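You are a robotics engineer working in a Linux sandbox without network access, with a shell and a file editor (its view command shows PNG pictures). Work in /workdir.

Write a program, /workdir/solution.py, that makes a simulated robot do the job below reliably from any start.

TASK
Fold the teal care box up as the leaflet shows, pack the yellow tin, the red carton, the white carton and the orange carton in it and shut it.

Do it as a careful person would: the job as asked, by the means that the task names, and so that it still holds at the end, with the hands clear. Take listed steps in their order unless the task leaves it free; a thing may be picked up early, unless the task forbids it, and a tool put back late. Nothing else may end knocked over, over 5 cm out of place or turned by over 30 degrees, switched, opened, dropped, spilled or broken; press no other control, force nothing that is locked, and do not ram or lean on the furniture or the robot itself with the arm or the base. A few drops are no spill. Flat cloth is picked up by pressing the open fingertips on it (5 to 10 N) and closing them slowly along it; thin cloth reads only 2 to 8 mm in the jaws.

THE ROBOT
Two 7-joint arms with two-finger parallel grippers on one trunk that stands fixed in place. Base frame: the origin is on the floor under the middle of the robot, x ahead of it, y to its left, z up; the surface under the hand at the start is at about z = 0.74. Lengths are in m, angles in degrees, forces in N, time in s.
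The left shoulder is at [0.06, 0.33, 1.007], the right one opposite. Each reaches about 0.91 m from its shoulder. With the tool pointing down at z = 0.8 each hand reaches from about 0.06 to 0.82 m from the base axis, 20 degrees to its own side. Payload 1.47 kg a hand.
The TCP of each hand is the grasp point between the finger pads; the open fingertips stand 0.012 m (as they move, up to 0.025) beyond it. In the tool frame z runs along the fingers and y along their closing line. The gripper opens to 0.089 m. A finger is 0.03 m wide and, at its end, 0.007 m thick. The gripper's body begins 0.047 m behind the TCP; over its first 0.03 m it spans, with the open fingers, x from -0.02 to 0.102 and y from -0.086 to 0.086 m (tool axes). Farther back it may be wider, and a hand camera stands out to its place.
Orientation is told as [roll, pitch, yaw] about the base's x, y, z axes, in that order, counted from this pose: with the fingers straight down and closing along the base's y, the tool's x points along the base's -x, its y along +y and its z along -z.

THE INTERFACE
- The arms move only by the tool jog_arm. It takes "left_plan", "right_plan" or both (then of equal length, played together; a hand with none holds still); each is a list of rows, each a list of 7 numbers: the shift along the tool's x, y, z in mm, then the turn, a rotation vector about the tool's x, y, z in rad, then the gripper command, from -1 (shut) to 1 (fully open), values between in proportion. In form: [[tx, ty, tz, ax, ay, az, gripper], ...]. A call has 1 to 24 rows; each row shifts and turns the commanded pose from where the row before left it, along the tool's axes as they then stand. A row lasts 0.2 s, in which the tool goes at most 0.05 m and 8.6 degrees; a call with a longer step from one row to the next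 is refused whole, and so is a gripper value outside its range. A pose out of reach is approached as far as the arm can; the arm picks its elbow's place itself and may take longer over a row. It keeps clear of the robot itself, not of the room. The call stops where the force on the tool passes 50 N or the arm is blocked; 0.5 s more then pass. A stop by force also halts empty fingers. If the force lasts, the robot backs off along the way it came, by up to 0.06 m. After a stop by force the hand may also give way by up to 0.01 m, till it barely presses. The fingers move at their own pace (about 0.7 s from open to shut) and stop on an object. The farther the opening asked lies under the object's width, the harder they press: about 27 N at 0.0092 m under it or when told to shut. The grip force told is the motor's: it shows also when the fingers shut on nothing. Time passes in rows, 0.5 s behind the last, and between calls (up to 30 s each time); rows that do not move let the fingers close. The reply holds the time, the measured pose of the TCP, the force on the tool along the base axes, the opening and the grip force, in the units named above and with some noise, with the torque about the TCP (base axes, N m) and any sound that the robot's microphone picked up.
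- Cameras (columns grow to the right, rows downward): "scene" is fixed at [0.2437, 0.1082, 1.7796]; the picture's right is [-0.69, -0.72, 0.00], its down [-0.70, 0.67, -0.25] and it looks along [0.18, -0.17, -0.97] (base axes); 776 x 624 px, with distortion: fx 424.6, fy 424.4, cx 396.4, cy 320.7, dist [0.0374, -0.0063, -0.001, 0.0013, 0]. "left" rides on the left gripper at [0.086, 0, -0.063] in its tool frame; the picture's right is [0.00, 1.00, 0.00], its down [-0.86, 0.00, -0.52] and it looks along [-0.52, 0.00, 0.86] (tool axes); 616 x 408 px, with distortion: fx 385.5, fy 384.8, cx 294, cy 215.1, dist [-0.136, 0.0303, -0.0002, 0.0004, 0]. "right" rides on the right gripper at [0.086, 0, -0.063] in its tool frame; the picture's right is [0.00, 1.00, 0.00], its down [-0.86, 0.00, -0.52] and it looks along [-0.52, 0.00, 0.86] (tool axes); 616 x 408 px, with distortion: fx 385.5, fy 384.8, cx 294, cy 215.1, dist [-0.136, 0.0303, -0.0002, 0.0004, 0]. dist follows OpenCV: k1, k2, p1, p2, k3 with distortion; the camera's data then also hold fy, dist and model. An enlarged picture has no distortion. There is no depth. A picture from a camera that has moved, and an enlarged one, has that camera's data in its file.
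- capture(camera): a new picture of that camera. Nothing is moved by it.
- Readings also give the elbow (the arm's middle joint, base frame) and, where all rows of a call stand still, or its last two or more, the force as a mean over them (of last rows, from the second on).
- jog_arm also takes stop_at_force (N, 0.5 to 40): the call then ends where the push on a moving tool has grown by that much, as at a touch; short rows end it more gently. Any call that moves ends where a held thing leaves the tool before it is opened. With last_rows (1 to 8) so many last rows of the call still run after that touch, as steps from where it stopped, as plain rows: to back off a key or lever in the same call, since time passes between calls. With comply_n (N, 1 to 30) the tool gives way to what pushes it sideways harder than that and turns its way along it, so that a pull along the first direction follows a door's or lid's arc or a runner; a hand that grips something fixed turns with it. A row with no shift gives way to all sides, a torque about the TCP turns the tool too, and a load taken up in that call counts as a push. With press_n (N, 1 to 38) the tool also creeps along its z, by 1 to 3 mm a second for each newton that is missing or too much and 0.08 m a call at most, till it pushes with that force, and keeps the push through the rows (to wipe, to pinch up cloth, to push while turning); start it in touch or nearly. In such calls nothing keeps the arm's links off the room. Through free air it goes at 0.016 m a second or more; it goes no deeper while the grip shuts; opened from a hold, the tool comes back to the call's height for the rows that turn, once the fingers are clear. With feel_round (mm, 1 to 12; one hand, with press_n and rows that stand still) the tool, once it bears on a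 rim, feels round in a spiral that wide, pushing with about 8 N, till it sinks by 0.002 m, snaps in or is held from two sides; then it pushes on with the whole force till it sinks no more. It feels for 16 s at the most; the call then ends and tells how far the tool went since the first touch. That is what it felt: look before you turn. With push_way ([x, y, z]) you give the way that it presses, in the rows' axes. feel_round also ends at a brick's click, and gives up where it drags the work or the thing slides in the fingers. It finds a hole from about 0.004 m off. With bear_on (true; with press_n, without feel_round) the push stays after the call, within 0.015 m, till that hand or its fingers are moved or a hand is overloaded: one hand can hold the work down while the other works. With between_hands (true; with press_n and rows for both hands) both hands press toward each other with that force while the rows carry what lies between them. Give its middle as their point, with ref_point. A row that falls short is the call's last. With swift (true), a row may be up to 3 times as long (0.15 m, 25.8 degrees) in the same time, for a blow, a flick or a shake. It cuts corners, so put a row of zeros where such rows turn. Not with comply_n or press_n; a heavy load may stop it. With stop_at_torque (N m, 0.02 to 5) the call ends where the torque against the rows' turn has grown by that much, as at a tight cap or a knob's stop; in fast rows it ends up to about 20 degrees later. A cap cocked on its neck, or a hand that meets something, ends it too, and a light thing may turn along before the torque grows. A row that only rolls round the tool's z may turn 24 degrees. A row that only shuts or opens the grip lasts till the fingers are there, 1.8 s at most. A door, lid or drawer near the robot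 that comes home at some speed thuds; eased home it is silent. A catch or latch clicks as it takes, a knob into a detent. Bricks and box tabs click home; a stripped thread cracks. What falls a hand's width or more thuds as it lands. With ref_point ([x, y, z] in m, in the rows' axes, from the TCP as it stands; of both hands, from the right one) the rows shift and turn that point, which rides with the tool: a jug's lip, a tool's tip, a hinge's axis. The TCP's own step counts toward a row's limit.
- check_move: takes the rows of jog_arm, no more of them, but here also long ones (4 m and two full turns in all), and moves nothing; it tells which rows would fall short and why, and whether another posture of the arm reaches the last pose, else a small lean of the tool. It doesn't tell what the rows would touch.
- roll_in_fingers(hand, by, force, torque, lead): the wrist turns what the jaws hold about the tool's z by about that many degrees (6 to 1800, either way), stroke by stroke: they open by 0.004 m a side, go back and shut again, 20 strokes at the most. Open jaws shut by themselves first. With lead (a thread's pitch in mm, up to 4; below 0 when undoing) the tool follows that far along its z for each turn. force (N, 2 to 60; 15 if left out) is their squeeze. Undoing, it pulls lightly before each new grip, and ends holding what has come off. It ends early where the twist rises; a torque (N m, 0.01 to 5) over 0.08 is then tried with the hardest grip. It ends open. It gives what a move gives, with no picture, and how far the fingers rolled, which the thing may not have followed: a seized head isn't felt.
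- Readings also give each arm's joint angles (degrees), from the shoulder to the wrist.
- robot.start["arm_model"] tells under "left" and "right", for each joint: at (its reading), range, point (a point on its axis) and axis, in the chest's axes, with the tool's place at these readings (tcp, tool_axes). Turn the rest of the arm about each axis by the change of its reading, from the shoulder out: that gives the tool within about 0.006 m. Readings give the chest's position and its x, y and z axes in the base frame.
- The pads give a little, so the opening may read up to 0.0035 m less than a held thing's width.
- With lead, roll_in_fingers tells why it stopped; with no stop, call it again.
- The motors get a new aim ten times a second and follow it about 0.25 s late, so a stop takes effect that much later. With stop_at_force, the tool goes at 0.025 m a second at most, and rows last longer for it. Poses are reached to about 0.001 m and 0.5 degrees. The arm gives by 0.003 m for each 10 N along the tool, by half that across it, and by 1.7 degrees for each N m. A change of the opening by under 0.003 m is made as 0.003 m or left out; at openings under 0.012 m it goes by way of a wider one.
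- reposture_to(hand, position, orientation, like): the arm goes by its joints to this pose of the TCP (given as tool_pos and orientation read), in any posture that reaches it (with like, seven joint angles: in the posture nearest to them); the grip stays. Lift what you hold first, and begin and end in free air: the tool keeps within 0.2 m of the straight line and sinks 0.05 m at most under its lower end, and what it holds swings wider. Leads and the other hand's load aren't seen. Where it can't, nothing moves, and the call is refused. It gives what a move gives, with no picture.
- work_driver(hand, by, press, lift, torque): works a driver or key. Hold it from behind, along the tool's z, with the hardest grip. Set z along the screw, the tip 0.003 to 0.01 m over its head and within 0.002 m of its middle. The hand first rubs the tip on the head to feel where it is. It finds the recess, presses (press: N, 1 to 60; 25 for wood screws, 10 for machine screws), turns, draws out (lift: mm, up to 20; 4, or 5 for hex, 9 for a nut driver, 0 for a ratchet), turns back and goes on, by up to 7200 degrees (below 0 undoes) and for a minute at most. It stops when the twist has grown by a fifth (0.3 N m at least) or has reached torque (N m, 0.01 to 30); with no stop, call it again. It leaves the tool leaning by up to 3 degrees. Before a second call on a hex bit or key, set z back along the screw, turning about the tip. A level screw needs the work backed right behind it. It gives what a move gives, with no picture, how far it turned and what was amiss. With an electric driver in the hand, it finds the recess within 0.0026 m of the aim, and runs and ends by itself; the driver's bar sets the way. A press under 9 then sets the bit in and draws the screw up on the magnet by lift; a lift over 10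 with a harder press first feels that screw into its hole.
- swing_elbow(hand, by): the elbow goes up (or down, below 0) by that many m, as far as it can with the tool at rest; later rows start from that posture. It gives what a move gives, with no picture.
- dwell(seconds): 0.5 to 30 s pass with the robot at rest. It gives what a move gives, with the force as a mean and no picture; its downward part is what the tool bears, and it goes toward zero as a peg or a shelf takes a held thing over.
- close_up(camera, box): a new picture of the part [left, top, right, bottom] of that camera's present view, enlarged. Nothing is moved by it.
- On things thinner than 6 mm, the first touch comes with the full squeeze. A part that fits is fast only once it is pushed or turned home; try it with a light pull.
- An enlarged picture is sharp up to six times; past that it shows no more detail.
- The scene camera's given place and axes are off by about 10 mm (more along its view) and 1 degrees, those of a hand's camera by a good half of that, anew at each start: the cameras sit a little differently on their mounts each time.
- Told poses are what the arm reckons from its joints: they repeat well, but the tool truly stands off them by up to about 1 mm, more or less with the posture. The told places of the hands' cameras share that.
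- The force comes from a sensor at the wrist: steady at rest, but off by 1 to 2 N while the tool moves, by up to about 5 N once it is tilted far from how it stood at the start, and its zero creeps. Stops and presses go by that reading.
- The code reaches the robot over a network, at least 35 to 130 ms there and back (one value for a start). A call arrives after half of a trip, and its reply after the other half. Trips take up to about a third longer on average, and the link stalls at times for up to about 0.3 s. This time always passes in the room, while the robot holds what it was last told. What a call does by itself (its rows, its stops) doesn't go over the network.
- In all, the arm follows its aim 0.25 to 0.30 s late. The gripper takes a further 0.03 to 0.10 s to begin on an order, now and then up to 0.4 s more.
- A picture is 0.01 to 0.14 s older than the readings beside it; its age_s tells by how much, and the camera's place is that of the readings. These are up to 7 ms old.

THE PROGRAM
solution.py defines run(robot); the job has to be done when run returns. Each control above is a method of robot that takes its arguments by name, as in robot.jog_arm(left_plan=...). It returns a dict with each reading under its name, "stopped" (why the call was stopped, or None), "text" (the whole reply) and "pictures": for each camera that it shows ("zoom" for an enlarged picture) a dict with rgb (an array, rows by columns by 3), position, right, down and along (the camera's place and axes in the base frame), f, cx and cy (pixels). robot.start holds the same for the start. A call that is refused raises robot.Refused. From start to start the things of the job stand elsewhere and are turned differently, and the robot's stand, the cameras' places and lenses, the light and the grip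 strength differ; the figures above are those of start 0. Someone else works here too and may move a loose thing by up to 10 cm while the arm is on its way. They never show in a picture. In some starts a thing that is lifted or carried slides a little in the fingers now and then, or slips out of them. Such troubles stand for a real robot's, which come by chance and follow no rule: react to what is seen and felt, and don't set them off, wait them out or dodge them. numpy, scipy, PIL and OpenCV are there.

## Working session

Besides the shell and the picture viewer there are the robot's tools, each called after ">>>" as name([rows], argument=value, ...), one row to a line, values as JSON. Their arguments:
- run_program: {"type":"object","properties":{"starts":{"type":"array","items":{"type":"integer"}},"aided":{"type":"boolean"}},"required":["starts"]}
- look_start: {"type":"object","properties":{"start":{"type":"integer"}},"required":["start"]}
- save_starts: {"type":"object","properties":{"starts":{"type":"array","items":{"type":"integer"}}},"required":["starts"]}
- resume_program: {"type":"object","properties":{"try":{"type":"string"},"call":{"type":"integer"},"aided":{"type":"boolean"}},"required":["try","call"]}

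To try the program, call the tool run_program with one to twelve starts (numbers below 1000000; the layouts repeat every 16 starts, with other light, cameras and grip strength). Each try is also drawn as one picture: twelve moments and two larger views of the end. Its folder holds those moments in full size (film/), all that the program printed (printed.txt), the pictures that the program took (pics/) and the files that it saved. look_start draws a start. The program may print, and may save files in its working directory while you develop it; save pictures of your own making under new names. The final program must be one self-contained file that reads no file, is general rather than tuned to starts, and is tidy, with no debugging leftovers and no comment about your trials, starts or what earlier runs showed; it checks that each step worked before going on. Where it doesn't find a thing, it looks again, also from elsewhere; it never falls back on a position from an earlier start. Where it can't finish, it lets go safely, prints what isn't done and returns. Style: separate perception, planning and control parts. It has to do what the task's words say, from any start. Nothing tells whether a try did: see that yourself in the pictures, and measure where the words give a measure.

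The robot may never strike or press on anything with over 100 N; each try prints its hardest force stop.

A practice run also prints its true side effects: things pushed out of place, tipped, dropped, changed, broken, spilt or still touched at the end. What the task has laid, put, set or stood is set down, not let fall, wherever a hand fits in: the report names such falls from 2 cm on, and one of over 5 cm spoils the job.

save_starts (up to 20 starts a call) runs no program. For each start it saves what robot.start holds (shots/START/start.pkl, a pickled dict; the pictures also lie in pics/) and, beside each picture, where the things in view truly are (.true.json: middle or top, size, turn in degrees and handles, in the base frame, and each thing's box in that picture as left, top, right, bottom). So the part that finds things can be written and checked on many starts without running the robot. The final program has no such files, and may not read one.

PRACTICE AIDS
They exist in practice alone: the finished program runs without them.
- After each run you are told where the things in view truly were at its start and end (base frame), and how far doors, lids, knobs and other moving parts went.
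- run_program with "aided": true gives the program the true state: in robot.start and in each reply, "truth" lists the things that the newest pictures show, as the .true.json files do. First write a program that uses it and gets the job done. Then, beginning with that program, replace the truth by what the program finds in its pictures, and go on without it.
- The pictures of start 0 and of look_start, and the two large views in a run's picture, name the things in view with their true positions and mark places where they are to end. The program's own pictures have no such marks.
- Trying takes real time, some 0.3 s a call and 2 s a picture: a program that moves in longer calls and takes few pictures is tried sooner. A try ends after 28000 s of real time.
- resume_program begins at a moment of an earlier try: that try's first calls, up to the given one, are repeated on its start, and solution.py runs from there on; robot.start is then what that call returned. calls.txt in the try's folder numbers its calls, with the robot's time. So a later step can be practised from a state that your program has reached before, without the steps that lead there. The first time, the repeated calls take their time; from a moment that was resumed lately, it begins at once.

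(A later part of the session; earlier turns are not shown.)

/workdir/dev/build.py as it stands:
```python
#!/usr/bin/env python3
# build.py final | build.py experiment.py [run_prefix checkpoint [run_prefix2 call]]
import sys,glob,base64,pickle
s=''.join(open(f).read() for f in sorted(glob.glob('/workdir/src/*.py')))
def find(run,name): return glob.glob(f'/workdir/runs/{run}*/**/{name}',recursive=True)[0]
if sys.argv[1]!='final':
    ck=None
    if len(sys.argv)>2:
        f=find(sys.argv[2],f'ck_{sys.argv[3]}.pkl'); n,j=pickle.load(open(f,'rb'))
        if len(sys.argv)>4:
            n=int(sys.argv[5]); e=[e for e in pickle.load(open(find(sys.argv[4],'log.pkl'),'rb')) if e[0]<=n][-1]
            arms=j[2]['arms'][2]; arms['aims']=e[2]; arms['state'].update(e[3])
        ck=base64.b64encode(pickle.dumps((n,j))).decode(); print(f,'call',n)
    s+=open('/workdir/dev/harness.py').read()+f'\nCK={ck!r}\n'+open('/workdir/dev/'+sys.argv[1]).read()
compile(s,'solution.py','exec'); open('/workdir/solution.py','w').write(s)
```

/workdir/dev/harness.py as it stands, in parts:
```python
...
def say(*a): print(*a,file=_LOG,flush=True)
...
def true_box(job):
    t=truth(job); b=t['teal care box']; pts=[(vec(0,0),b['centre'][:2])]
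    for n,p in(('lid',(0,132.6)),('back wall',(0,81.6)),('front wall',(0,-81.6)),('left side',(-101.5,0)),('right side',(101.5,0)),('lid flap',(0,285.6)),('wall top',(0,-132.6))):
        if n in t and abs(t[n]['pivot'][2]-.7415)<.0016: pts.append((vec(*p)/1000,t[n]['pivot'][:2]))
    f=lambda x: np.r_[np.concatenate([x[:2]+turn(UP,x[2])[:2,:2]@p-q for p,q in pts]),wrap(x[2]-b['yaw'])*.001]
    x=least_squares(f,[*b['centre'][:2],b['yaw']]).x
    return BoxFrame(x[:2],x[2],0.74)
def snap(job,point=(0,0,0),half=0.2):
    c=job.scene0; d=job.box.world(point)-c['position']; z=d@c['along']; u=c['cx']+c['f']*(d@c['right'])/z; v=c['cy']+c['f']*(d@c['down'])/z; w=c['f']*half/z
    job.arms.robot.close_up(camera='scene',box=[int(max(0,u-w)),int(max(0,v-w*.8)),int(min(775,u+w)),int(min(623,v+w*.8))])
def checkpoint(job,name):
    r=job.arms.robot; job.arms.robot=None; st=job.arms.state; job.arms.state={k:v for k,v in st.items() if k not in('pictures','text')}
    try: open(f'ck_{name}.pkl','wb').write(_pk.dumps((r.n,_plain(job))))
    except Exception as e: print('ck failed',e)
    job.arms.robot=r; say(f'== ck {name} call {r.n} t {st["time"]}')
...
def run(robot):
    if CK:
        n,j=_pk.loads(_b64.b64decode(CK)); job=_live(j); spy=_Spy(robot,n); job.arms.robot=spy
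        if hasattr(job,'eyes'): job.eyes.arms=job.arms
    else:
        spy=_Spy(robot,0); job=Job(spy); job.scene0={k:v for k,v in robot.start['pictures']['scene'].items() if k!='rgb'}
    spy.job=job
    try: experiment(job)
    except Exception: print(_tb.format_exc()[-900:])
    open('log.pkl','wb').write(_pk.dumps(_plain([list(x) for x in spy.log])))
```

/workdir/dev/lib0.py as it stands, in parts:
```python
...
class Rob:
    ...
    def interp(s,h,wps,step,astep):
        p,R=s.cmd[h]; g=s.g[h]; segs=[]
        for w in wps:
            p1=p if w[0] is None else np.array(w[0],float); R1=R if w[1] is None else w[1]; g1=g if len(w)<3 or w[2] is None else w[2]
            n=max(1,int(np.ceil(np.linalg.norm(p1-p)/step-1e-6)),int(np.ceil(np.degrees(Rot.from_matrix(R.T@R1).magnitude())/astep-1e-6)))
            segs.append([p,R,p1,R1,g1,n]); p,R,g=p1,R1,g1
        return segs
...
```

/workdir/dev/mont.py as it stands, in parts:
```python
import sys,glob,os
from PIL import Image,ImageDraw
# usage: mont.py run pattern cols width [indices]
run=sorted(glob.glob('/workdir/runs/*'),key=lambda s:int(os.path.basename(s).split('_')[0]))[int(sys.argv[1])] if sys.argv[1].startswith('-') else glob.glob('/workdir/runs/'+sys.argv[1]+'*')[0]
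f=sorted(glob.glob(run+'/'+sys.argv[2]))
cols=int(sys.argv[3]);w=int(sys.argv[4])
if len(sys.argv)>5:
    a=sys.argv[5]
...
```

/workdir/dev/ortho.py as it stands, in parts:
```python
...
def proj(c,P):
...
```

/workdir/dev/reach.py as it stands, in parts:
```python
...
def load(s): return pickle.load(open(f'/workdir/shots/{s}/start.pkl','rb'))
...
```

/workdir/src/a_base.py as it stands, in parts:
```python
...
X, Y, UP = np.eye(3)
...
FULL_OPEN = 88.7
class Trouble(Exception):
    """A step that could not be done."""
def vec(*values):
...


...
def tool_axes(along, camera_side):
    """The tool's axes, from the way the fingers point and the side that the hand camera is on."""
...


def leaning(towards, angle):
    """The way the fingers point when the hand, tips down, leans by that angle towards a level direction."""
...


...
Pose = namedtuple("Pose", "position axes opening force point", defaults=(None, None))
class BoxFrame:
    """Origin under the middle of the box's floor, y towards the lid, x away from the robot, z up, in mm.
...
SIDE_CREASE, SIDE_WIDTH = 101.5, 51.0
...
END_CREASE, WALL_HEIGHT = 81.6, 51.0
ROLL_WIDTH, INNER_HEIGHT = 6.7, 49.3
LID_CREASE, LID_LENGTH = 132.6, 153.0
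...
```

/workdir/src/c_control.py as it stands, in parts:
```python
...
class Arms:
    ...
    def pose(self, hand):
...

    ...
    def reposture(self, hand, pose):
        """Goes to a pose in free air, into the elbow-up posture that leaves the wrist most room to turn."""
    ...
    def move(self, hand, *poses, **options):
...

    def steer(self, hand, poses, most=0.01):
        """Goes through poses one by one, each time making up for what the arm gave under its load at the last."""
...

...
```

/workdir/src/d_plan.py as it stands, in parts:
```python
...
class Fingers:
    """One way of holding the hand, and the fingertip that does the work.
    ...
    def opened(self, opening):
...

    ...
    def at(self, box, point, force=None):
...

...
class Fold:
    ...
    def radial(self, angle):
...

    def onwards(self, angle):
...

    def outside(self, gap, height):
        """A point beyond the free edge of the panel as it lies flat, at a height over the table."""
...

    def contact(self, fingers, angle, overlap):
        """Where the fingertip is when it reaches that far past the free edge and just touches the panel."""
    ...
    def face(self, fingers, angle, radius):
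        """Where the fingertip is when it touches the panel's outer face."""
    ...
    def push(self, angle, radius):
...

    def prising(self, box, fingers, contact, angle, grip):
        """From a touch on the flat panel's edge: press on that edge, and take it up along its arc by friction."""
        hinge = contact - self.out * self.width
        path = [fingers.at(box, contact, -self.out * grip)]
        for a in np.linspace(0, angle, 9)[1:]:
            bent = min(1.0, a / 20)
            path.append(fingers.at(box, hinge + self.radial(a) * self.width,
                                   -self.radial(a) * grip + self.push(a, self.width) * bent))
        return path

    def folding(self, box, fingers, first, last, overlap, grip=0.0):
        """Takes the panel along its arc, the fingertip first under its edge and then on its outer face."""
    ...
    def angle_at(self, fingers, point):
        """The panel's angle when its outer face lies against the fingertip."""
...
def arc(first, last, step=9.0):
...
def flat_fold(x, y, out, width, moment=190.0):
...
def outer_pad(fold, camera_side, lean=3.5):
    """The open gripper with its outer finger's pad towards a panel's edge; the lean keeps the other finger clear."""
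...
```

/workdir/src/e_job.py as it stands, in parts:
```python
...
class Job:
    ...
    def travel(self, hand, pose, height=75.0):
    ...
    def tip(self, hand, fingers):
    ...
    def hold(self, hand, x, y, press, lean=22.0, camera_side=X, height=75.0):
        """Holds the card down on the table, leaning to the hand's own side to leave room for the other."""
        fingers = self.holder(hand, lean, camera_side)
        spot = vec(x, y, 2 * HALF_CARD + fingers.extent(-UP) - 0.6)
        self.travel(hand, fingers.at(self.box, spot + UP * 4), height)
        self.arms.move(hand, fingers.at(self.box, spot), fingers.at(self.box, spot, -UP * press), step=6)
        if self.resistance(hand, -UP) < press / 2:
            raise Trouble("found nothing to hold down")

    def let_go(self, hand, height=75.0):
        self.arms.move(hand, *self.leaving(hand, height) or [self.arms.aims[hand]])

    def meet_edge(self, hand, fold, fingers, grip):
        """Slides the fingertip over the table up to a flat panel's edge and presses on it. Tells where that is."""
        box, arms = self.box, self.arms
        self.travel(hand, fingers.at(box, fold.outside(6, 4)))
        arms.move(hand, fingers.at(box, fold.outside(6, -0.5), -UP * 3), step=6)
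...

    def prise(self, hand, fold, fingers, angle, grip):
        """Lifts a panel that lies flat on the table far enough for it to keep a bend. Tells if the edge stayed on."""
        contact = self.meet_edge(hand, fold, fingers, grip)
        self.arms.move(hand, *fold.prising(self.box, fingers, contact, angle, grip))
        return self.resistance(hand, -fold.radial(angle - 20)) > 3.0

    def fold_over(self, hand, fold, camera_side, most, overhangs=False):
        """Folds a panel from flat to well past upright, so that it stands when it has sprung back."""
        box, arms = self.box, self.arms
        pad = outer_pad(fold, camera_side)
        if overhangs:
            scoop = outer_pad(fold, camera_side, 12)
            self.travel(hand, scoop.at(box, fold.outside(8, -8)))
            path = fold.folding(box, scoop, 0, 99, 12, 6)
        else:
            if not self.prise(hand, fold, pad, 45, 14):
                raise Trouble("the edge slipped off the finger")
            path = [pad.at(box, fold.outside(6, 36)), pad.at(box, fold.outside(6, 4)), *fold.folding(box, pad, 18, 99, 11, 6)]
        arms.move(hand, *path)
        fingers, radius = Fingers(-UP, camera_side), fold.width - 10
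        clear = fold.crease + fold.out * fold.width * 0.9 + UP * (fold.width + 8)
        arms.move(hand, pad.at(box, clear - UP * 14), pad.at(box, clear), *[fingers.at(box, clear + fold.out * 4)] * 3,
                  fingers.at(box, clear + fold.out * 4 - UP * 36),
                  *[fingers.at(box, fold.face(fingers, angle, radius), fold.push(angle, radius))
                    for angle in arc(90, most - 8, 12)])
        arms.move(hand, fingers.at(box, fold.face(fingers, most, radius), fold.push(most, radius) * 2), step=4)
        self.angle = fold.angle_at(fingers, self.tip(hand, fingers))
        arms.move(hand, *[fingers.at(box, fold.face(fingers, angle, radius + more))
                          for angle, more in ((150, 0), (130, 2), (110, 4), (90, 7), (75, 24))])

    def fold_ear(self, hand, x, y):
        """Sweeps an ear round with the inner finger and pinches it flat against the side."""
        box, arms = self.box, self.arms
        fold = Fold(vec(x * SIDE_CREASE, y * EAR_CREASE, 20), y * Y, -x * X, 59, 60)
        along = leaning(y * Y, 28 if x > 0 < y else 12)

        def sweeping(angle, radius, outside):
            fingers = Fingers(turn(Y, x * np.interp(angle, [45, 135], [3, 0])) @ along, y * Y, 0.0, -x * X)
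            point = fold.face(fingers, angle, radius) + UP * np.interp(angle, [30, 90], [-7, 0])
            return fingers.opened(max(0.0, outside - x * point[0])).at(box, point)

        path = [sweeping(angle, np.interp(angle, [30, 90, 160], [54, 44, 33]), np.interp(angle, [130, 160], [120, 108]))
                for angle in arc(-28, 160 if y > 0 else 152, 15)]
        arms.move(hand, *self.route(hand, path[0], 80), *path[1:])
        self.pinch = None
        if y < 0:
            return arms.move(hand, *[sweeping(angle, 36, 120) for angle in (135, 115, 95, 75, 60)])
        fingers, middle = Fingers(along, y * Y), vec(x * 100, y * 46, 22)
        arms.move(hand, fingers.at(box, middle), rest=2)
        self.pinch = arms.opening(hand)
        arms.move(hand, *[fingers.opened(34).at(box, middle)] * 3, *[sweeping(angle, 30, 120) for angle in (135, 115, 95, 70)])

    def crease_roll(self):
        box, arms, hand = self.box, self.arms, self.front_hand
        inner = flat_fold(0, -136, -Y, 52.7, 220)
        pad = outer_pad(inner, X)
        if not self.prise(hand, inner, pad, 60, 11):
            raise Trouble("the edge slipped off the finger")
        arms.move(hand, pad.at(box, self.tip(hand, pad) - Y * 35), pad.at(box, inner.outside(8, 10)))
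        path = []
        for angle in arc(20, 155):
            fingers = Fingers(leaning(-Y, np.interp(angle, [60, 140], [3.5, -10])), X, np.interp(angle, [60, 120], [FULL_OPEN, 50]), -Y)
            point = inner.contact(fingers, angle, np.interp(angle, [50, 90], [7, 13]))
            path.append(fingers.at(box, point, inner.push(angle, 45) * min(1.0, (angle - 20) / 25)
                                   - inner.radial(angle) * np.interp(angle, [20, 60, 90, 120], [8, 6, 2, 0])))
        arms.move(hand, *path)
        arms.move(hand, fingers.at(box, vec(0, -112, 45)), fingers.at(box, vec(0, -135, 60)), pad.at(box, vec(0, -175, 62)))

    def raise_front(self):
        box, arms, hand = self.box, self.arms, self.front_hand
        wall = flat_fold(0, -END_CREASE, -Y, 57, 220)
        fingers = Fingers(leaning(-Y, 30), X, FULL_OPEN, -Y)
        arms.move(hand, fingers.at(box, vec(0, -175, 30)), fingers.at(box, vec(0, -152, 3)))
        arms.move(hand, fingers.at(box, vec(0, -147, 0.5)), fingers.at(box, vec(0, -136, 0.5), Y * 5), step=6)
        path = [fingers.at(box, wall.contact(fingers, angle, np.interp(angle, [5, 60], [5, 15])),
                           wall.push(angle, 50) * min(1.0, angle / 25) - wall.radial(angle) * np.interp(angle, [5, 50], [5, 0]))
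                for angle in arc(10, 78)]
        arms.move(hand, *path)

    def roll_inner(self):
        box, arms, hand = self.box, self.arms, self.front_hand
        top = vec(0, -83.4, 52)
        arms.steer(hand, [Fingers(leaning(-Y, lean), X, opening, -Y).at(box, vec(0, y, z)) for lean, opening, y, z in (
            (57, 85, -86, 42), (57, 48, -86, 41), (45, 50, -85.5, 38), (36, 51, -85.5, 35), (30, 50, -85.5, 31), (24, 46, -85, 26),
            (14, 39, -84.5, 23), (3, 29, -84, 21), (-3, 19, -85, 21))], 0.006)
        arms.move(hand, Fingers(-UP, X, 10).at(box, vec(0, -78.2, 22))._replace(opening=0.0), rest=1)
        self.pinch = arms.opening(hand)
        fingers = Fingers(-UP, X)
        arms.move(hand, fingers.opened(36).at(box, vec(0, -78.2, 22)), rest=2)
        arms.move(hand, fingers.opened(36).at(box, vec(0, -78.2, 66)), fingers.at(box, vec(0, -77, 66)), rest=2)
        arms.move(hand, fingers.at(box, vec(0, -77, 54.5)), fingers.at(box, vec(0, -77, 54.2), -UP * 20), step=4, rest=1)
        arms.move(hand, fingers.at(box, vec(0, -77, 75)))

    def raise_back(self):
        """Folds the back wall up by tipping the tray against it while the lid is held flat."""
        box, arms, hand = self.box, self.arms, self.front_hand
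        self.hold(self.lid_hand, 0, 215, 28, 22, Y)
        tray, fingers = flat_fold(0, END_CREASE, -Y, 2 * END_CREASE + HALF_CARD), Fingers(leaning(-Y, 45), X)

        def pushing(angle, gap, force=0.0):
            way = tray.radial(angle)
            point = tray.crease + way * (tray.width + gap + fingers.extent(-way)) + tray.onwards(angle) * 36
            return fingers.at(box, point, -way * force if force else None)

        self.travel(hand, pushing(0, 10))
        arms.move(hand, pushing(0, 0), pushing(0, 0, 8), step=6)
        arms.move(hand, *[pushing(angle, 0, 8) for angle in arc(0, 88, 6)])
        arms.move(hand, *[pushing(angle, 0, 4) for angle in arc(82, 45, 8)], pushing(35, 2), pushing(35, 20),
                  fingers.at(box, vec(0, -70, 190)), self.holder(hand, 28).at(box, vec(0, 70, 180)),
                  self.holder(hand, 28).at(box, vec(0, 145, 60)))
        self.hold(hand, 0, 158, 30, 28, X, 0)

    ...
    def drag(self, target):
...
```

```bash
cd /workdir; python3 - <<'E'
import re
s=open('src/e_job.py').read()
s=s.replace("arc(-28, 160 if y > 0 else 152, 15)","arc(-52, 160 if y > 0 else 152, 15)")
a=s.index("    def crease_roll(self):"); b=s.index("    def raise_back(self):")
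s=s[:a]+'''    def crease_roll(self):
        """Bends the inner wall over on the table, pressing on its edge so that its own crease takes the bend."""
        box, arms, hand = self.box, self.arms, self.front_hand
        inner = flat_fold(0, -INNER_CREASE, -Y, INNER_HEIGHT, 200)
        pad = outer_pad(inner, X)
        if not self.prise(hand, inner, pad, 76, 11, 16):
            raise Trouble("the edge slipped off the finger")
        arms.move(hand, pad.at(box, self.tip(hand, pad) - Y * 45 + UP * 4), pad.at(box, inner.outside(8, 10)))
        path = []
        for angle in arc(25, 150):
            fingers = Fingers(leaning(-Y, np.interp(angle, [60, 140], [3.5, -10])), X,
                              np.interp(angle, [60, 120], [FULL_OPEN, 50]), -Y)
            point = inner.contact(fingers, angle, np.interp(angle, [50, 120], [5, 15]))
            path.append(fingers.at(box, point, inner.push(angle, 45) * min(1.0, (angle - 25) / 35)
                                   - inner.radial(angle) * np.interp(angle, [25, 60, 90, 150], [5, 6, 3, 2])))
        arms.move(hand, *path)
        arms.move(hand, fingers.at(box, vec(0, -118, 47)), fingers.at(box, vec(0, -138, 64)), pad.at(box, vec(0, -175, 64)))

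    def raise_front(self):
        box, arms, hand = self.box, self.arms, self.front_hand
        wall = flat_fold(0, -END_CREASE, -Y, 58, 220)
        fingers = Fingers(leaning(-Y, 30), X, FULL_OPEN, -Y)
        arms.move(hand, fingers.at(box, vec(0, -175, 30)), fingers.at(box, vec(0, -154, 3)))
        arms.move(hand, fingers.at(box, vec(0, -149, 0.5)), fingers.at(box, vec(0, -138, 0.5), Y * 6), step=6)
        path = [fingers.at(box, wall.contact(fingers, angle, np.interp(angle, [5, 60], [5, 15])),
                           wall.push(angle, 50) * min(1.0, angle / 25) - wall.radial(angle) * np.interp(angle, [5, 50], [6, 0]))
                for angle in arc(10, 78)]
        arms.move(hand, *path)

    def roll_inner(self):
        box, arms, hand = self.box, self.arms, self.front_hand
        arms.steer(hand, [Fingers(leaning(-Y, lean), X, opening, -Y).at(box, vec(0, y, z)) for lean, opening, y, z in (
            (57, 85, -86, 42), (57, 48, -86, 42), (45, 52, -85.5, 39), (36, 53, -85.5, 35), (28, 53, -85.5, 30),
            (20, 50, -85, 24), (10, 45, -84.5, 17), (0, 38, -84, 10))], 0.006)
        for lean, opening in ((-5, 26), (-2, 14), (2, 10)):
            arms.move(hand, Fingers(leaning(-Y, lean), X, opening, -Y).at(box, vec(0, -83.2 - lean * 0.3, 10))._replace(opening=0.0), rest=1)
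        self.pinch = arms.opening(hand)
        if self.pinch > 13:
            raise Trouble("the inner wall stuck")
        fingers = Fingers(-UP, X)
        arms.move(hand, fingers.opened(36).at(box, vec(0, -78.2, 12)), rest=2)
        arms.move(hand, fingers.opened(36).at(box, vec(0, -78.2, 68)), fingers.at(box, vec(0, -77, 68)), rest=2)
        arms.move(hand, fingers.at(box, vec(0, -77, 54.5)), fingers.at(box, vec(0, -77, 54.2), -UP * 20), step=4, rest=1)
        arms.move(hand, fingers.at(box, vec(0, -77, 75)))

'''+s[b:]
s=s.replace("def prise(self, hand, fold, fingers, angle, grip):","def prise(self, hand, fold, fingers, angle, grip, last_grip=None):").replace("fold.prising(self.box, fingers, contact, angle, grip))","fold.prising(self.box, fingers, contact, angle, grip, last_grip or grip))")
open('src/e_job.py','w').write(s)
s=open('src/d_plan.py').read()
s=s.replace("def prising(self, box, fingers, contact, angle, grip):","def prising(self, box, fingers, contact, angle, grip, last_grip):").replace("-self.radial(a) * grip + self.push(a, self.width) * bent))","-self.radial(a) * np.interp(a, [0, 25], [grip, last_grip]) + self.push(a, self.width) * bent))")
open('src/d_plan.py','w').write(s)
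s=open('src/a_base.py').read()
s=s.replace("ROLL_WIDTH, INNER_HEIGHT = 6.7, 49.3","INNER_CREASE, INNER_HEIGHT = 139.4, 49.3")
open('src/a_base.py','w').write(s)
E
cat > dev/x13.py <<'E'
def experiment(job):
    a=job.arms; job.box=true_box(job); F,L=job.front_hand,job.lid_hand
    for h,sg in(('left',1),('right',-1)): a.reposture(h,Pose(vec(.45,.3*sg,1.02),tool_axes(-UP,vec(0,sg,0)),88.7))
    job.drag(BoxFrame((0.555,-0.09),0,0.74))
    job.box=B=true_box(job); say(B.origin*1000,B.yaw)
    a.move(F,Fingers(-UP,-Y,88.7).at(B,vec(50,-100,100)))
    job.hold(L,0,38,30,25,Y)
    checkpoint(job,'held')
    for x in(1,-1):
        job.fold_over(F,flat_fold(x*SIDE_CREASE,-10,x*X,SIDE_WIDTH),-Y,166,x<0); say('angle',job.angle)
    job.box=B=true_box(job); checkpoint(job,'sides'); snap(job)
    for x in(-1,1): job.fold_ear(F,x,-1)
    job.hold(F,0,-38,25,25,-Y)
    for x in(-1,1): job.fold_ear(L,x,1); say(job.pinch)
    job.hold(L,0,55,28,28,Y,80)
    job.box=B=true_box(job); checkpoint(job,'ears')
    job.crease_roll(); checkpoint(job,'creased')
    job.raise_front(); checkpoint(job,'front')
    job.roll_inner(); say('pinch',job.pinch,'clicks',a.clicks)
    job.box=B=true_box(job); checkpoint(job,'seated')
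E
python3 dev/build.py x13.py
```

```text
(no output)
```

>>> run_program(starts=[3], aided=true)

```text
start 3: the program ran to its end; ended at 134 s after 57 calls; force stops 1, the hardest at 55 N; side effects: care box is still touched; care box inner is still touched; picture: runs/053_start3/film.png
truly, at the start (base frame, m): teal care box middle [0.612, -0.19, 0.741], turned 3.0 degrees; yellow tin middle [0.72, 0.224, 0.75], turned 55.0 degrees; teal care box inside top [0.612, -0.188, 0.743], turned 3.0 degrees; red carton middle [0.524, 0.265, 0.75], turned 102.0 degrees; white carton middle [0.505, -0.397, 0.749], turned 117.0 degrees; orange carton middle [0.712, -0.453, 0.75], turned 111.0 degrees; teal care box left front ear middle [0.49, -0.304, 0.741], turned to -0.0 degrees (shut 90.0, open 0.0); teal care box inner wall middle [0.62, -0.354, 0.741], turned to -0.0 degrees (shut 90.0, open 0.0); teal care box wall top middle [0.619, -0.326, 0.741], turned to -0.0 degrees (shut 90.0, open 0.0); teal care box front wall middle [0.617, -0.297, 0.741], turned to -0.0 degrees (shut 90.0, open 0.0); teal care box left lid wing middle [0.485, 0.017, 0.741], turned to 0.0 degrees (shut 90.0, open 0.0); teal care box lid flap middle [0.597, 0.116, 0.741], turned to 0.0 degrees (shut 90.0, open 0.0); teal care box left side middle [0.485, -0.196, 0.741], turned to 0.0 degrees (shut 90.0, open 0.0); teal care box lid middle [0.602, 0.019, 0.741], turned to 0.0 degrees (shut 90.0, open 0.0); teal care box left back ear middle [0.48, -0.09, 0.741], turned to 0.0 degrees (shut 90.0, open 0.0); teal care box right front ear middle [0.744, -0.291, 0.741], turned to -0.0 degrees (shut 90.0, open 0.0)
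truly, at the end (base frame, m): teal care box middle [0.577, -0.098, 0.741], turned 2.0 degrees; yellow tin middle [0.72, 0.224, 0.75], turned 55.0 degrees; teal care box inside top [0.577, -0.096, 0.743], turned 2.0 degrees; red carton middle [0.524, 0.267, 0.75], turned 101.0 degrees; white carton middle [0.505, -0.397, 0.749], turned 117.0 degrees; orange carton middle [0.712, -0.453, 0.75], turned 111.0 degrees; teal care box inner wall middle [0.579, -0.155, 0.798], turned to 87.5 degrees (shut 90.0, open 0.0); teal care box wall top middle [0.579, -0.181, 0.796], turned to 7.3 degrees (shut 90.0, open 0.0); teal care box front wall middle [0.579, -0.18, 0.767], turned to 88.1 degrees (shut 90.0, open 0.0); teal care box back wall middle [0.573, 0.009, 0.741], turned to 0.0 degrees (shut 90.0, open 0.0); teal care box right back ear middle [0.653, -0.017, 0.772], turned to 89.4 degrees (shut 90.0, open 0.0); teal care box left back ear middle [0.496, -0.023, 0.772], turned to 91.5 degrees (shut 90.0, open 0.0); teal care box left front ear middle [0.501, -0.178, 0.772], turned to 89.6 degrees (shut 90.0, open 0.0); teal care box right front ear middle [0.657, -0.174, 0.772], turned to 89.1 degrees (shut 90.0, open 0.0); teal care box right side middle [0.683, -0.095, 0.767], turned to 78.5 degrees (shut 90.0, open 0.0); teal care box left side middle [0.47, -0.101, 0.767], turned to 78.5 degrees (shut 90.0, open 0.0)
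truly, parts that move: teal care box left front ear turns from 90 (shut) to 0 (open) degrees: -0 at the start, -75.7 to 147.5 on the way, 89.6 at the end; teal care box inner wall turns from 90 (shut) to 0 (open) degrees: -0 at the start, -0 to 132.9 on the way, 87.5 at the end; teal care box wall top turns from 90 (shut) to 0 (open) degrees: -0 at the start, -0 to 14 on the way, 7.3 at the end; teal care box front wall turns from 90 (shut) to 0 (open) degrees: -0 at the start, -0.2 to 92 on the way, 88.1 at the end; teal care box left lid wing turns from 90 (shut) to 0 (open) degrees: 0 at the start, 0 to 0.6 on the way, 0.6 at the end; teal care box lid flap turns from 90 (shut) to 0 (open) degrees: 0 at the start, 0 to 0.3 on the way, 0.3 at the end; teal care box left side turns from 90 (shut) to 0 (open) degrees: 0 at the start, 0 to 160.5 on the way, 78.5 at the end; teal care box lid turns from 90 (shut) to 0 (open) degrees: 0 at the start, -0.4 to 0 on the way, -0.3 at the end

        ^^^^^^^^^^^^^^^^^^^^^^^^^^^^^^^^^^^^^^^^^^^^^^^^^^^^^^^^^^^^^^^^^^^^^^^^^^^^^^^^^^^^^^^^^^^^^^^^^^^^
        (20, 50, -85, 24), (10, 45, -84.5, 17), (0, 38, -84, 10))], 0.006)
        ^^^^^^^^^^^^^^^^^^^^^^^^^^^^^^^^^^^^^^^^^^^^^^^^^^^^^^^^^^^^^^^^^^
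  File "solution.py", line 255, in steer
    self.move(hand, Pose(pose.position + give, pose.axes, pose.opening), step=10)
    ~~~~~~~~~^^^^^^^^^^^^^^^^^^^^^^^^^^^^^^^^^^^^^^^^^^^^^^^^^^^^^^^^^^^^^^^^^^^^
  File "solution.py", line 248, in move
    return self.follow({hand: poses}, **options)
           ~~~~~~~~~~~^^^^^^^^^^^^^^^^^^^^^^^^^^
  File "solution.py", line 229, in follow
    raise Trouble("the arm met something: " + why)
<run_path>.Trouble: the arm met something: stopped in row 2 (right hand): the force on the tool passed its limit at 55 N (the readings are from after the stop); the commanded pose is now the measured one
```

```bash
cd /workdir; dev/l | cut -c1-170
```

```text
/workdir/runs/053_start3
1 6s reposture |L [-138.5 497.4 267.3] F[0.1 0.3 0.1] w89 | d[0 0] 0
2 9s reposture |F [-167.6 -102.1 267.9] F[0.2 -0.1 0.1] w89 |
3 12s drag |L [-29.9 199.3 7.8] F[0.7 0.1 0.3] w0 |F [-29.7 -29.7 8.1] F[0.1 0.1 0.4] w0 |
4 13s drag |L [-30.4 200.1 2.9] F[0.4 -0.1 12.4] w0 |F [-30.4 -30.2 2.8] F[1.0 -0.4 10.9] w0 |
5 17s drag |L [-73.6 306.8 3.1] F[2.2 -2.9 11.4] w0 |F [-85.5 76.3 2.8] F[1.4 -5.2 11.8] w0 | d[-35 87] -2
6 18s drag |L [-72.9 304.4 83.0] F[-0.1 0.8 -0.6] w0 |F [-83.7 74.0 82.5] F[-0.2 -0.3 -0.5] w0 | d[-35 88] -1
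[ 572.7 -104.4  740. ] 1.5325174220392057
7 21s  |F [50.3 -100.4 100.7] F[0.3 0.1 0.1] w89 | d[0 0] 0
8 24s hold |L [0.4 37.3 13.7] F[0.4 0.1 0.4] w0 |
9 26s hold |L [-0.5 38.3 8.5] F[-0.6 0.9 30.3] w0 |
== ck held call 9 t 26.3
10 29s meet_edge<prise |F [114.3 -9.7 7.7] F[0.2 -0.0 0.2] w89 |
11 30s meet_edge<prise |F [114.3 -9.4 2.6] F[-0.1 -0.1 2.9] w89 |
12 31s meet_edge<prise |F [107.3 -9.4 2.4] F[11.9 0.7 1.8] w89 | d[0 0] -1
13 34s prise<fold_over |F [92.4 -10.5 37.1] F[12.3 -0.4 5.5] w89 | rs=42 d[-2 -1] -1
14 37s fold_over |F [52.6 -9.6 45.5] F[3.4 0.4 1.8] w89 | rs=95
15 40s fold_over |F [70.6 -9.1 27.1] F[8.4 0.8 10.6] w0 | rbe=-13 rfe=-13 rs=142
16 42s fold_over |F [67.7 -9.4 22.7] F[5.5 -0.0 18.2] w0 | rbe=-33 rfe=-33 rs=149
17 43s fold_over |F [134.6 -10.4 60.1] F[0.1 0.2 0.2] w0 | rbe=-17 rfe=-17 rs=78
angle 152.86401616862662
18 46s fold_over |F [-117.0 -9.3 2.0] F[0.1 0.2 0.4] w89 |
19 49s fold_over |F [-52.7 -10.6 50.2] F[-3.5 -0.7 1.4] w89 | ls=100 d[-1 -1] -1
20 52s fold_over |F [-68.4 -9.8 24.7] F[-14.9 -3.4 17.9] w0 | lbe=-24 lfe=-24 ls=147 d[1 0] -1
21 54s fold_over |F [-63.6 -9.9 15.7] F[-8.8 -1.6 14.8] w0 | lbe=-76 lfe=-76 ls=160
22 55s fold_over |F [-134.2 -9.0 60.6] F[0.1 -0.1 0.3] w0 | lbe=-36 lfe=-36 ls=82
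angle 163.20133110810102
== ck sides call 22 t 55.4
24 61s fold_ear |F [-94.5 -51.8 20.6] F[0.3 -0.0 0.3] w34 | lfe=148 ls=80 d[0 0] 0
25 63s fold_ear |F [-99.8 -112.4 15.9] F[0.1 -0.2 0.1] w40 | lfe=77
26 68s fold_ear |F [92.9 -59.3 20.2] F[-0.0 -0.6 0.3] w48 | rfe=133 rs=75
27 70s fold_ear |F [94.7 -52.3 19.5] F[-0.1 -0.5 -0.1] w34 | rfe=148 rs=80
28 71s fold_ear |F [100.0 -113.4 16.0] F[-0.0 -0.3 -0.1] w41 | rfe=77 rs=77
29 73s hold |F [0.5 -38.3 13.6] F[0.2 0.2 -0.2] w0 |
30 75s hold |F [-0.9 -38.2 8.1] F[-1.7 0.2 25.7] w0 |
31 81s fold_ear |L [-90.8 73.2 19.9] F[0.3 1.2 -0.1] w60 | lbe=114 ls=78
32 84s fold_ear |L [-95.7 49.8 19.6] F[0.4 0.1 0.6] w22 | lbe=158 ls=85
33 85s fold_ear |L [-98.6 46.6 20.6] F[2.8 -0.9 -1.9] w9 | lbe=172 ls=89
34 88s fold_ear |L [-99.7 105.2 16.8] F[0.5 0.7 -0.1] w41 | lbe=92 ls=80
9.1
35 93s fold_ear |L [93.0 62.3 20.1] F[0.5 1.3 0.2] w54 | rbe=126 rs=74
36 94s fold_ear |L [96.4 50.3 19.8] F[0.6 1.1 0.1] w23 | rbe=156 rs=84
37 96s fold_ear |L [99.1 47.0 21.0] F[-0.8 0.7 0.0] w9 | rbe=172 rs=89
38 98s fold_ear |L [99.5 103.4 17.6] F[0.7 0.6 -0.2] w42 | rbe=90 rs=76
9.1
39 101s hold |L [0.2 55.7 13.0] F[0.8 0.8 0.4] w0 |
40 103s hold |L [0.6 55.8 9.0] F[-0.5 0.8 29.7] w0 |
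== ck ears call 40 t 102.7
41 108s meet_edge<prise |F [-0.2 -149.4 7.1] F[0.1 -0.0 0.0] w89 |
42 109s meet_edge<prise |F [-0.6 -149.9 2.6] F[-0.6 -0.1 3.4] w89 |
43 111s meet_edge<prise |F [-0.4 -143.7 2.5] F[-0.1 -10.8 1.0] w89 |
44 113s prise<crease_roll |F [-1.1 -104.9 49.8] F[1.2 -6.4 12.3] w89 | iw=66 wt=12 d[0 2] 0
45 114s crease_roll |F [-0.2 -152.3 13.5] F[0.5 -0.1 0.2] w89 | iw=31 wt=4
46 118s crease_roll |F [-1.0 -86.9 15.7] F[-0.1 -2.1 3.4] w51 | iw=133 wt=14
47 120s crease_roll |F [0.3 -131.1 67.7] F[0.2 -0.1 0.2] w89 | iw=66 wt=5
== ck creased call 47 t 119.7
48 122s raise_front |F [-0.6 -116.4 25.6] F[-0.3 0.0 -0.3] w89 |
49 124s raise_front |F [0.0 -100.3 24.4] F[-0.2 -7.2 3.3] w89 |
50 126s raise_front |F [-0.8 -52.6 65.5] F[-0.2 -3.7 0.3] w89 | fw=75 lfe=85 ls=76 rfe=84 rs=73 d[1 3] 1
== ck front call 50 t 126.0
51 128s steer<roll_inner |F [-0.1 -61.6 78.3] F[-0.5 -2.7 -1.8] w86 | fw=82 lfe=87 rfe=87
52 129s steer<roll_inner |F [0.1 -72.5 62.4] F[0.5 -1.9 0.5] w48 | iw=63
53 130s steer<roll_inner |F [-0.4 -67.1 57.4] F[-0.3 -1.7 0.4] w52 | fw=81 iw=70
54 131s steer<roll_inner |F [-0.2 -62.0 53.5] F[-1.8 -0.3 4.7] w53 | fw=86 iw=75 rfe=94
55 132s steer<roll_inner |F [0.7 -58.9 49.1] F[-4.8 1.9 15.3] w56 | fw=92 iw=78 lfe=96 rfe=103 rs=76
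56 133s steer<roll_inner |F [1.0 -59.6 48.5] F[-13.8 -0.9 33.3] w56 | iw=80 ls=78 rfe=104 rs=77 wt=7
57 134s steer<roll_inner! |F [1.6 -51.9 49.2] F[-0.7 0.6 1.8] w53 | fw=90 iw=86 lfe=92 rfe=90 rs=78 d[3 6] 1
   ! ['stopped in row 2 (right hand): the force on the tool passed its limit at 55 N (the readings are from after the stop); the commanded pose is now the measured one']
```

```bash
cd /workdir; python3 dev/outline.py; python3 - <<'E'
import json,numpy as np,cv2,sys
sys.path.insert(0,'dev');from ortho import proj
P=np.load('dev/true_poses.npy')[3];c_,s_=np.cos(P[2]),np.sin(P[2])
s=0.45;X,Y=np.meshgrid(np.arange(170,-170,-s),np.arange(345,-210,-s),indexing='ij')
out=np.zeros(X.shape+(3,),'u1')
for n in('005','006'):
    c=json.load(open(f'runs/002_start3/pics/{n}_zoom.json'));c={k:np.array(v) for k,v in c.items()}
    im=cv2.imread(f'runs/002_start3/pics/{n}_zoom.png')
    u,v=proj(c,np.dstack([P[0]+(c_*X-s_*Y)/1e3,P[1]+(s_*X+c_*Y)/1e3,0*X+.743]))
    o=cv2.remap(im,u.astype('f4'),v.astype('f4'),cv2.INTER_CUBIC);m=(u>2)&(v>2)&(u<773)&(v<625);out[m]=o[m]
cv2.imwrite('/tmp/b.png',out)
E
python3 dev/mont.py 053 'film/*.png' 3 500 6:12
```

```text
[(94.0, 344.2), (-66.0, 345.0), (-77.0, 308.2), (-78.5, 306.5), (-83.5, 305.2), (-84.0, 299.2), (-125.5, 283.2), (-127.5, 208.2), (-119.0, 190.0), (-110.0, 176.0), (-101.5, 167.0), (-95.0, 162.5), (-88.0, 160.8), (-87.2, 158.2), (-87.8, 155.5), (-90.5, 155.0), (-92.0, 104.5), (-94.2, 101.2), (-96.0, 102.5), (-95.0, 158.0), (-129.2, 158.8), (-128.0, 150.0), (-135.8, 148.2), (-139.8, 139.8), (-140.5, 104.5), (-142.5, 102.0), (-144.8, 23.0), (-146.2, -52.5), (-144.5, -54.8), (-145.2, -92.5), (-136.0, -111.8), (-102.2, -112.8), (-101.0, -103.5), (-100.0, -56.0), (-99.0, -54.8), (-97.5, -55.5), (-96.8, -59.5), (-98.0, -64.0), (-99.0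, -107.8), (-95.0, -109.5), (-93.5, -159.8), (-92.5, -162.5), (-73.5, -163.0), (-68.8, -166.2), (-39.8, -167.0), (-36.5, -164.2), (35.0, -165.8), (38.2, -166.0), (41.5, -169.0), (70.8, -169.8), (74.2, -167.0), (94.2, -167.5), (95.5, -164.5), (99.5, -115.5), (100.2, -114.0), (103.8, -113.2), (104.8, -61.2), (105.8, -60.2), (107.2, -61.0), (105.8, -107.5), (106.5, -118.2), (140.8, -119.0), (151.2, -100.0), (152.0, -64.8), (154.2, -59.8), (158.5, 83.5), (158.5, 94.5), (156.8, 96.0), (158.0, 132.0), (148.8, 151.8), (114.0, 152.8), (111.8, 97.0), (110.0, 96.2), (108.2, 99.5), (109.8, 149.2), (106.2, 150.8), (106.0, 153.5), (107.2, 156.0), (115.0, 157.8), (122.0, 162.2), (130.8, 171.0), (140.5, 185.0), (149.2, 201.5), (151.5, 276.8), (110.5, 295.0), (110.2, 300.8), (104.2, 303.5)]
[(-149.5, 143.5), (-151.0, 140.0), (-149.8, 137.5), (-152.0, 137.0), (-152.8, 139.2), (-151.5, 141.2), (-153.2, 140.5), (-153.5, 141.8), (-154.8, 141.8), (-155.2, 138.5), (-157.0, 138.2), (-156.2, 137.0), (-157.2, 136.2), (-159.2, 138.2), (-157.2, 140.8), (-159.5, 140.5), (-159.2, 138.2), (-160.8, 136.8), (-158.0, 135.8), (-157.2, 133.8), (-159.8, 132.2), (-160.5, 134.8), (-161.8, 134.2), (-160.2, 132.8), (-162.5, 132.5), (-162.5, 135.2), (-165.0, 136.2), (-169.8, 133.2), (-169.8, 12.8), (-161.8, -32.0), (-150.2, 118.8), (-150.5, 129.8), (-149.5, 130.5), (-148.8, 138.5)]
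[(-33.2, -51.2), (-34.0, -55.0), (-69.8, -53.5), (-69.8, -50.8), (-67.8, -49.2), (-38.0, -50.0)]
/workdir/runs/053_start3 6 (1500, 624)
```

View /tmp/b.png

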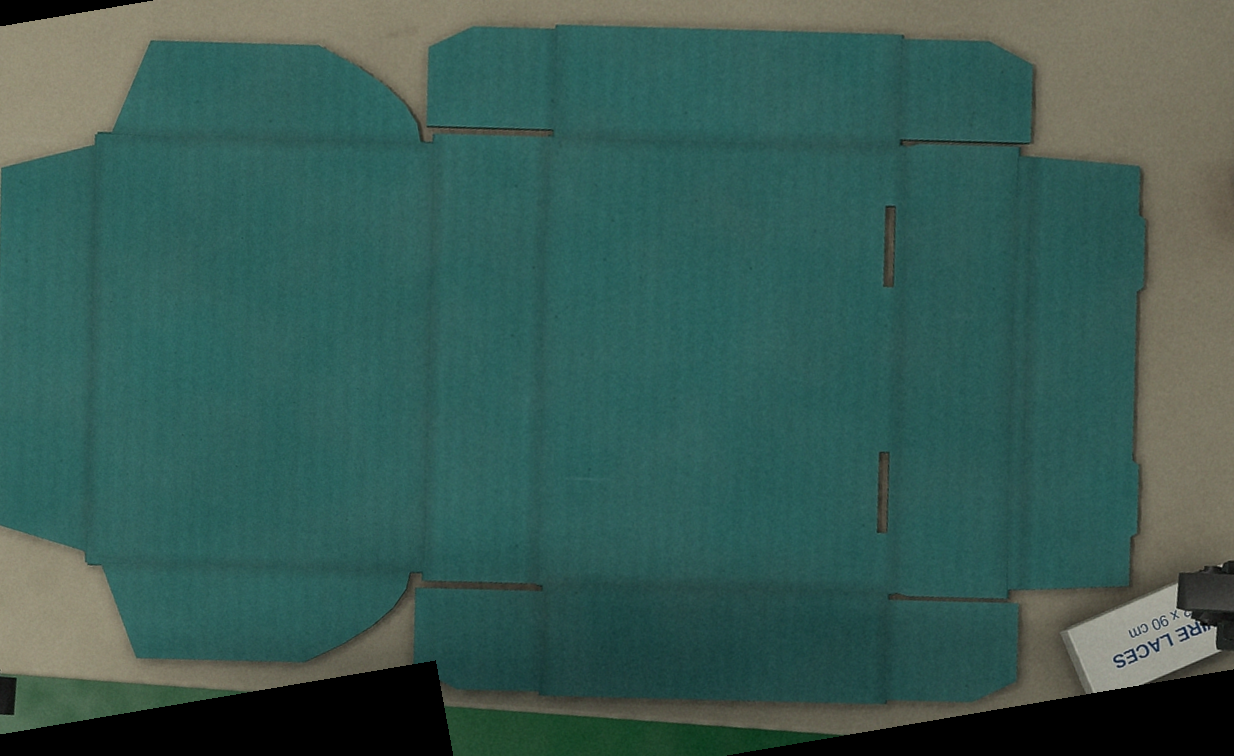

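View /tmp/a.png

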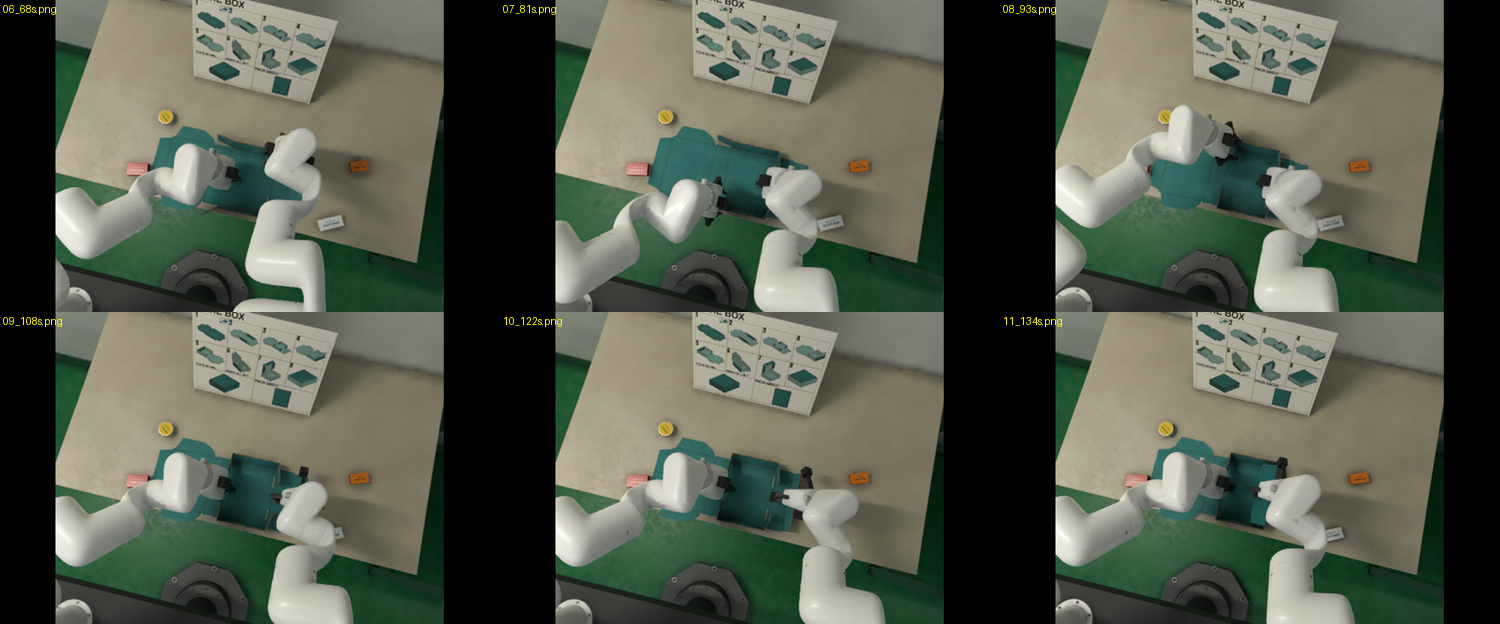

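```bash
cd /workdir; python3 - <<'E'
import pickle,numpy as np
np.set_printoptions(precision=1,suppress=True)
L=pickle.load(open('runs/053_start3/log.pkl','rb'))
for e in L:
    n=e[0]; r=e[3]
    if n in (9,12,13,17,20,22,24,28,40,43,44,45,47,49,50,54):
        b=[t for t in r.get('truth',[]) if t['name']=='teal care box']
        print(n,np.array(r['left_tool_pos'])*1000,np.array(r['left_orientation']),r['left_ft_force'],b[0]['centre'] if b else None,b[0]['yaw'] if b else None)
E
```

```text
9 [570.9 -56.1 770.9] [  0.1 -24.2 -88.4] [-0.6, 0.9, 30.3] [0.573, -0.104, 0.741] 2.0
12 [570.8 -56.2 770.9] [  0.  -24.2 -88.5] [-1.3, 1.6, 31.3] [0.573, -0.104, 0.741] 1.0
13 [569.9 -56.3 770.7] [ -0.2 -24.1 -88.4] [-3.1, 2.3, 31.7] [0.571, -0.105, 0.741] 1.0
17 [569.6 -56.4 770.7] [ -0.1 -24.1 -88.4] [-2.9, 1.7, 32.3] [0.571, -0.105, 0.741] 1.0
20 [571.8 -55.6 770.6] [  0.3 -24.2 -88.5] [1.5, 0.4, 29.3] [0.574, -0.104, 0.741] 1.0
22 [571.9 -55.6 770.6] [  0.2 -24.2 -88.4] [0.7, 1.4, 30.0] [0.574, -0.104, 0.741] 1.0
24 [571.9 -55.6 770.6] [  0.2 -24.2 -88.5] [0.5, 0.8, 30.4] [0.574, -0.104, 0.741] 1.0
28 [571.9 -55.6 770.6] [  0.2 -24.2 -88.5] [0.5, 0.9, 30.8] [0.574, -0.104, 0.741] 1.0
40 [572.8 -36.6 770.8] [  0.1 -27.2 -88.6] [-0.5, 0.8, 29.7] [0.574, -0.104, 0.741] 1.0
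43 [573.  -36.6 770.8] [  0.  -27.2 -88.6] [-1.3, 1.6, 30.6] [0.574, -0.104, 0.741] 1.0
44 [573.  -35.3 770.9] [  0.  -27.1 -88.5] [-1.8, 3.0, 31.0] [0.574, -0.102, 0.741] 1.0
45 [573.  -35.3 770.9] [  0.1 -27.1 -88.5] [-1.5, 2.9, 30.9] [0.574, -0.102, 0.741] 1.0
47 [573.  -35.3 770.9] [  0.1 -27.1 -88.5] [-1.2, 2.7, 31.1] [0.574, -0.102, 0.741] 1.0
49 [573.1 -35.3 770.9] [  0.1 -27.1 -88.5] [-1.1, 2.6, 30.7] [0.574, -0.102, 0.741] 1.0
50 [573.4 -34.4 770.6] [  0.1 -27.  -88.4] [-1.2, 4.1, 30.5] [0.575, -0.101, 0.741] 2.0
54 [573.5 -34.4 770.6] [  0.1 -27.  -88.5] [-0.8, 3.3, 30.0] [0.575, -0.101, 0.741] 2.0
```

```bash
cd /workdir; python3 - <<'E'
s=open('src/e_job.py').read()
a=s.index("    def fold_over(self"); b=s.index("    def fold_ear(self")
s=s[:a]+'''    def stand_up(self, hand, fold, camera_side, overhangs=False):
        """Takes a flat panel a little past upright with the outer finger's pad."""
        box, arms = self.box, self.arms
        pad = outer_pad(fold, camera_side)
        if overhangs:
            scoop = outer_pad(fold, camera_side, 12)
            self.travel(hand, scoop.at(box, fold.outside(8, -8)))
            path = fold.folding(box, scoop, 0, 99, 12, 6)
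        else:
            if not self.prise(hand, fold, pad, 45, 14):
                raise Trouble("the edge slipped off the finger")
            path = [pad.at(box, fold.outside(6, 36)), pad.at(box, fold.outside(6, 4)), *fold.folding(box, pad, 18, 99, 11, 6)]
        arms.move(hand, *path)
        clear = fold.crease + fold.out * fold.width * 0.9 + UP * (fold.width + 8)
        arms.move(hand, pad.at(box, clear - UP * 14), pad.at(box, clear))
        self.track()

    def press_over(self, hand, fold, camera_side, press):
        """Presses a half-raised panel right over with shut fingers, so that it springs back to upright."""
        box, arms = self.box, self.arms
        fingers, radius = Fingers(-UP, camera_side), fold.width - 10
        clear = fold.crease + fold.out * (fold.width * 0.9 + 4) + UP * (fold.width + 8)
        arms.move(hand, *[fingers.at(box, clear)] * 3, fingers.at(box, clear - UP * 36),
                  *[fingers.at(box, fold.face(fingers, angle, radius),
                               fold.onwards(angle) * np.interp(angle, [130, 152], [fold.moment / radius, press * 0.7]))
                    for angle in arc(90, 164, 12)])
        arms.move(hand, fingers.at(box, fold.face(fingers, 173, radius), fold.onwards(168) * press), step=4)
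        self.angle = fold.angle_at(fingers, self.tip(hand, fingers))
        arms.move(hand, *[fingers.at(box, fold.face(fingers, angle, radius + more))
                          for angle, more in ((165, 0), (150, 0), (130, 2), (110, 4), (90, 7), (75, 24))])
        self.track()

'''+s[b:]
s=s.replace('''            raise Trouble("found nothing to hold down")
''','''            raise Trouble("found nothing to hold down")
        self.anchor = hand, self.arms.pose(hand).position

    def track(self):
        """The hand that holds the card goes along where the card slides, and so tells how far that was."""
        hand, before = self.anchor
        self.anchor = hand, self.arms.pose(hand).position
        self.box = BoxFrame(self.box.origin + 1.25 * (self.anchor[1] - before), self.box.yaw, self.box.origin[2])
''')
s=s.replace("arc(-52, 160","arc(-62, 160")
s=s.replace('''pad.at(box, vec(0, -175, 64)))
''','''pad.at(box, vec(0, -175, 64)))
        self.track()
''').replace('''                for angle in arc(10, 78)]
        arms.move(hand, *path)
''','''                for angle in arc(10, 78)]
        arms.move(hand, *path)
        self.track()
''')
open('src/e_job.py','w').write(s)
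E
cat > dev/x13.py <<'E'
def experiment(job):
    a=job.arms; F,L=job.front_hand,job.lid_hand; job.anchor=L,a.pose(L).position
    for x in(1,-1):
        f=flat_fold(x*SIDE_CREASE,-10,x*X,SIDE_WIDTH)
        job.stand_up(F,f,-Y,x<0); job.press_over(F,f,-Y,24); say('angle',job.angle)
    job.box=B=true_box(job); checkpoint(job,'sides'); snap(job)
    for x in(-1,1): job.fold_ear(F,x,-1)
    job.hold(F,0,-38,25,25,-Y)
    for x in(-1,1): job.fold_ear(L,x,1); say(job.pinch)
    job.hold(L,0,55,28,28,Y,80)
    checkpoint(job,'ears')
    job.crease_roll(); checkpoint(job,'creased')
    job.raise_front(); checkpoint(job,'front')
    job.roll_inner(); say('pinch',job.pinch,'clicks',a.clicks)
    job.box=B=true_box(job); checkpoint(job,'seated')
E
sed -i 's/print(_tb.format_exc()\[-900:\])/say(_tb.format_exc()[-700:])/' dev/harness.py
python3 dev/build.py x13.py 053 held
```

```text
/workdir/runs/053_start3/ck_held.pkl call 9
```

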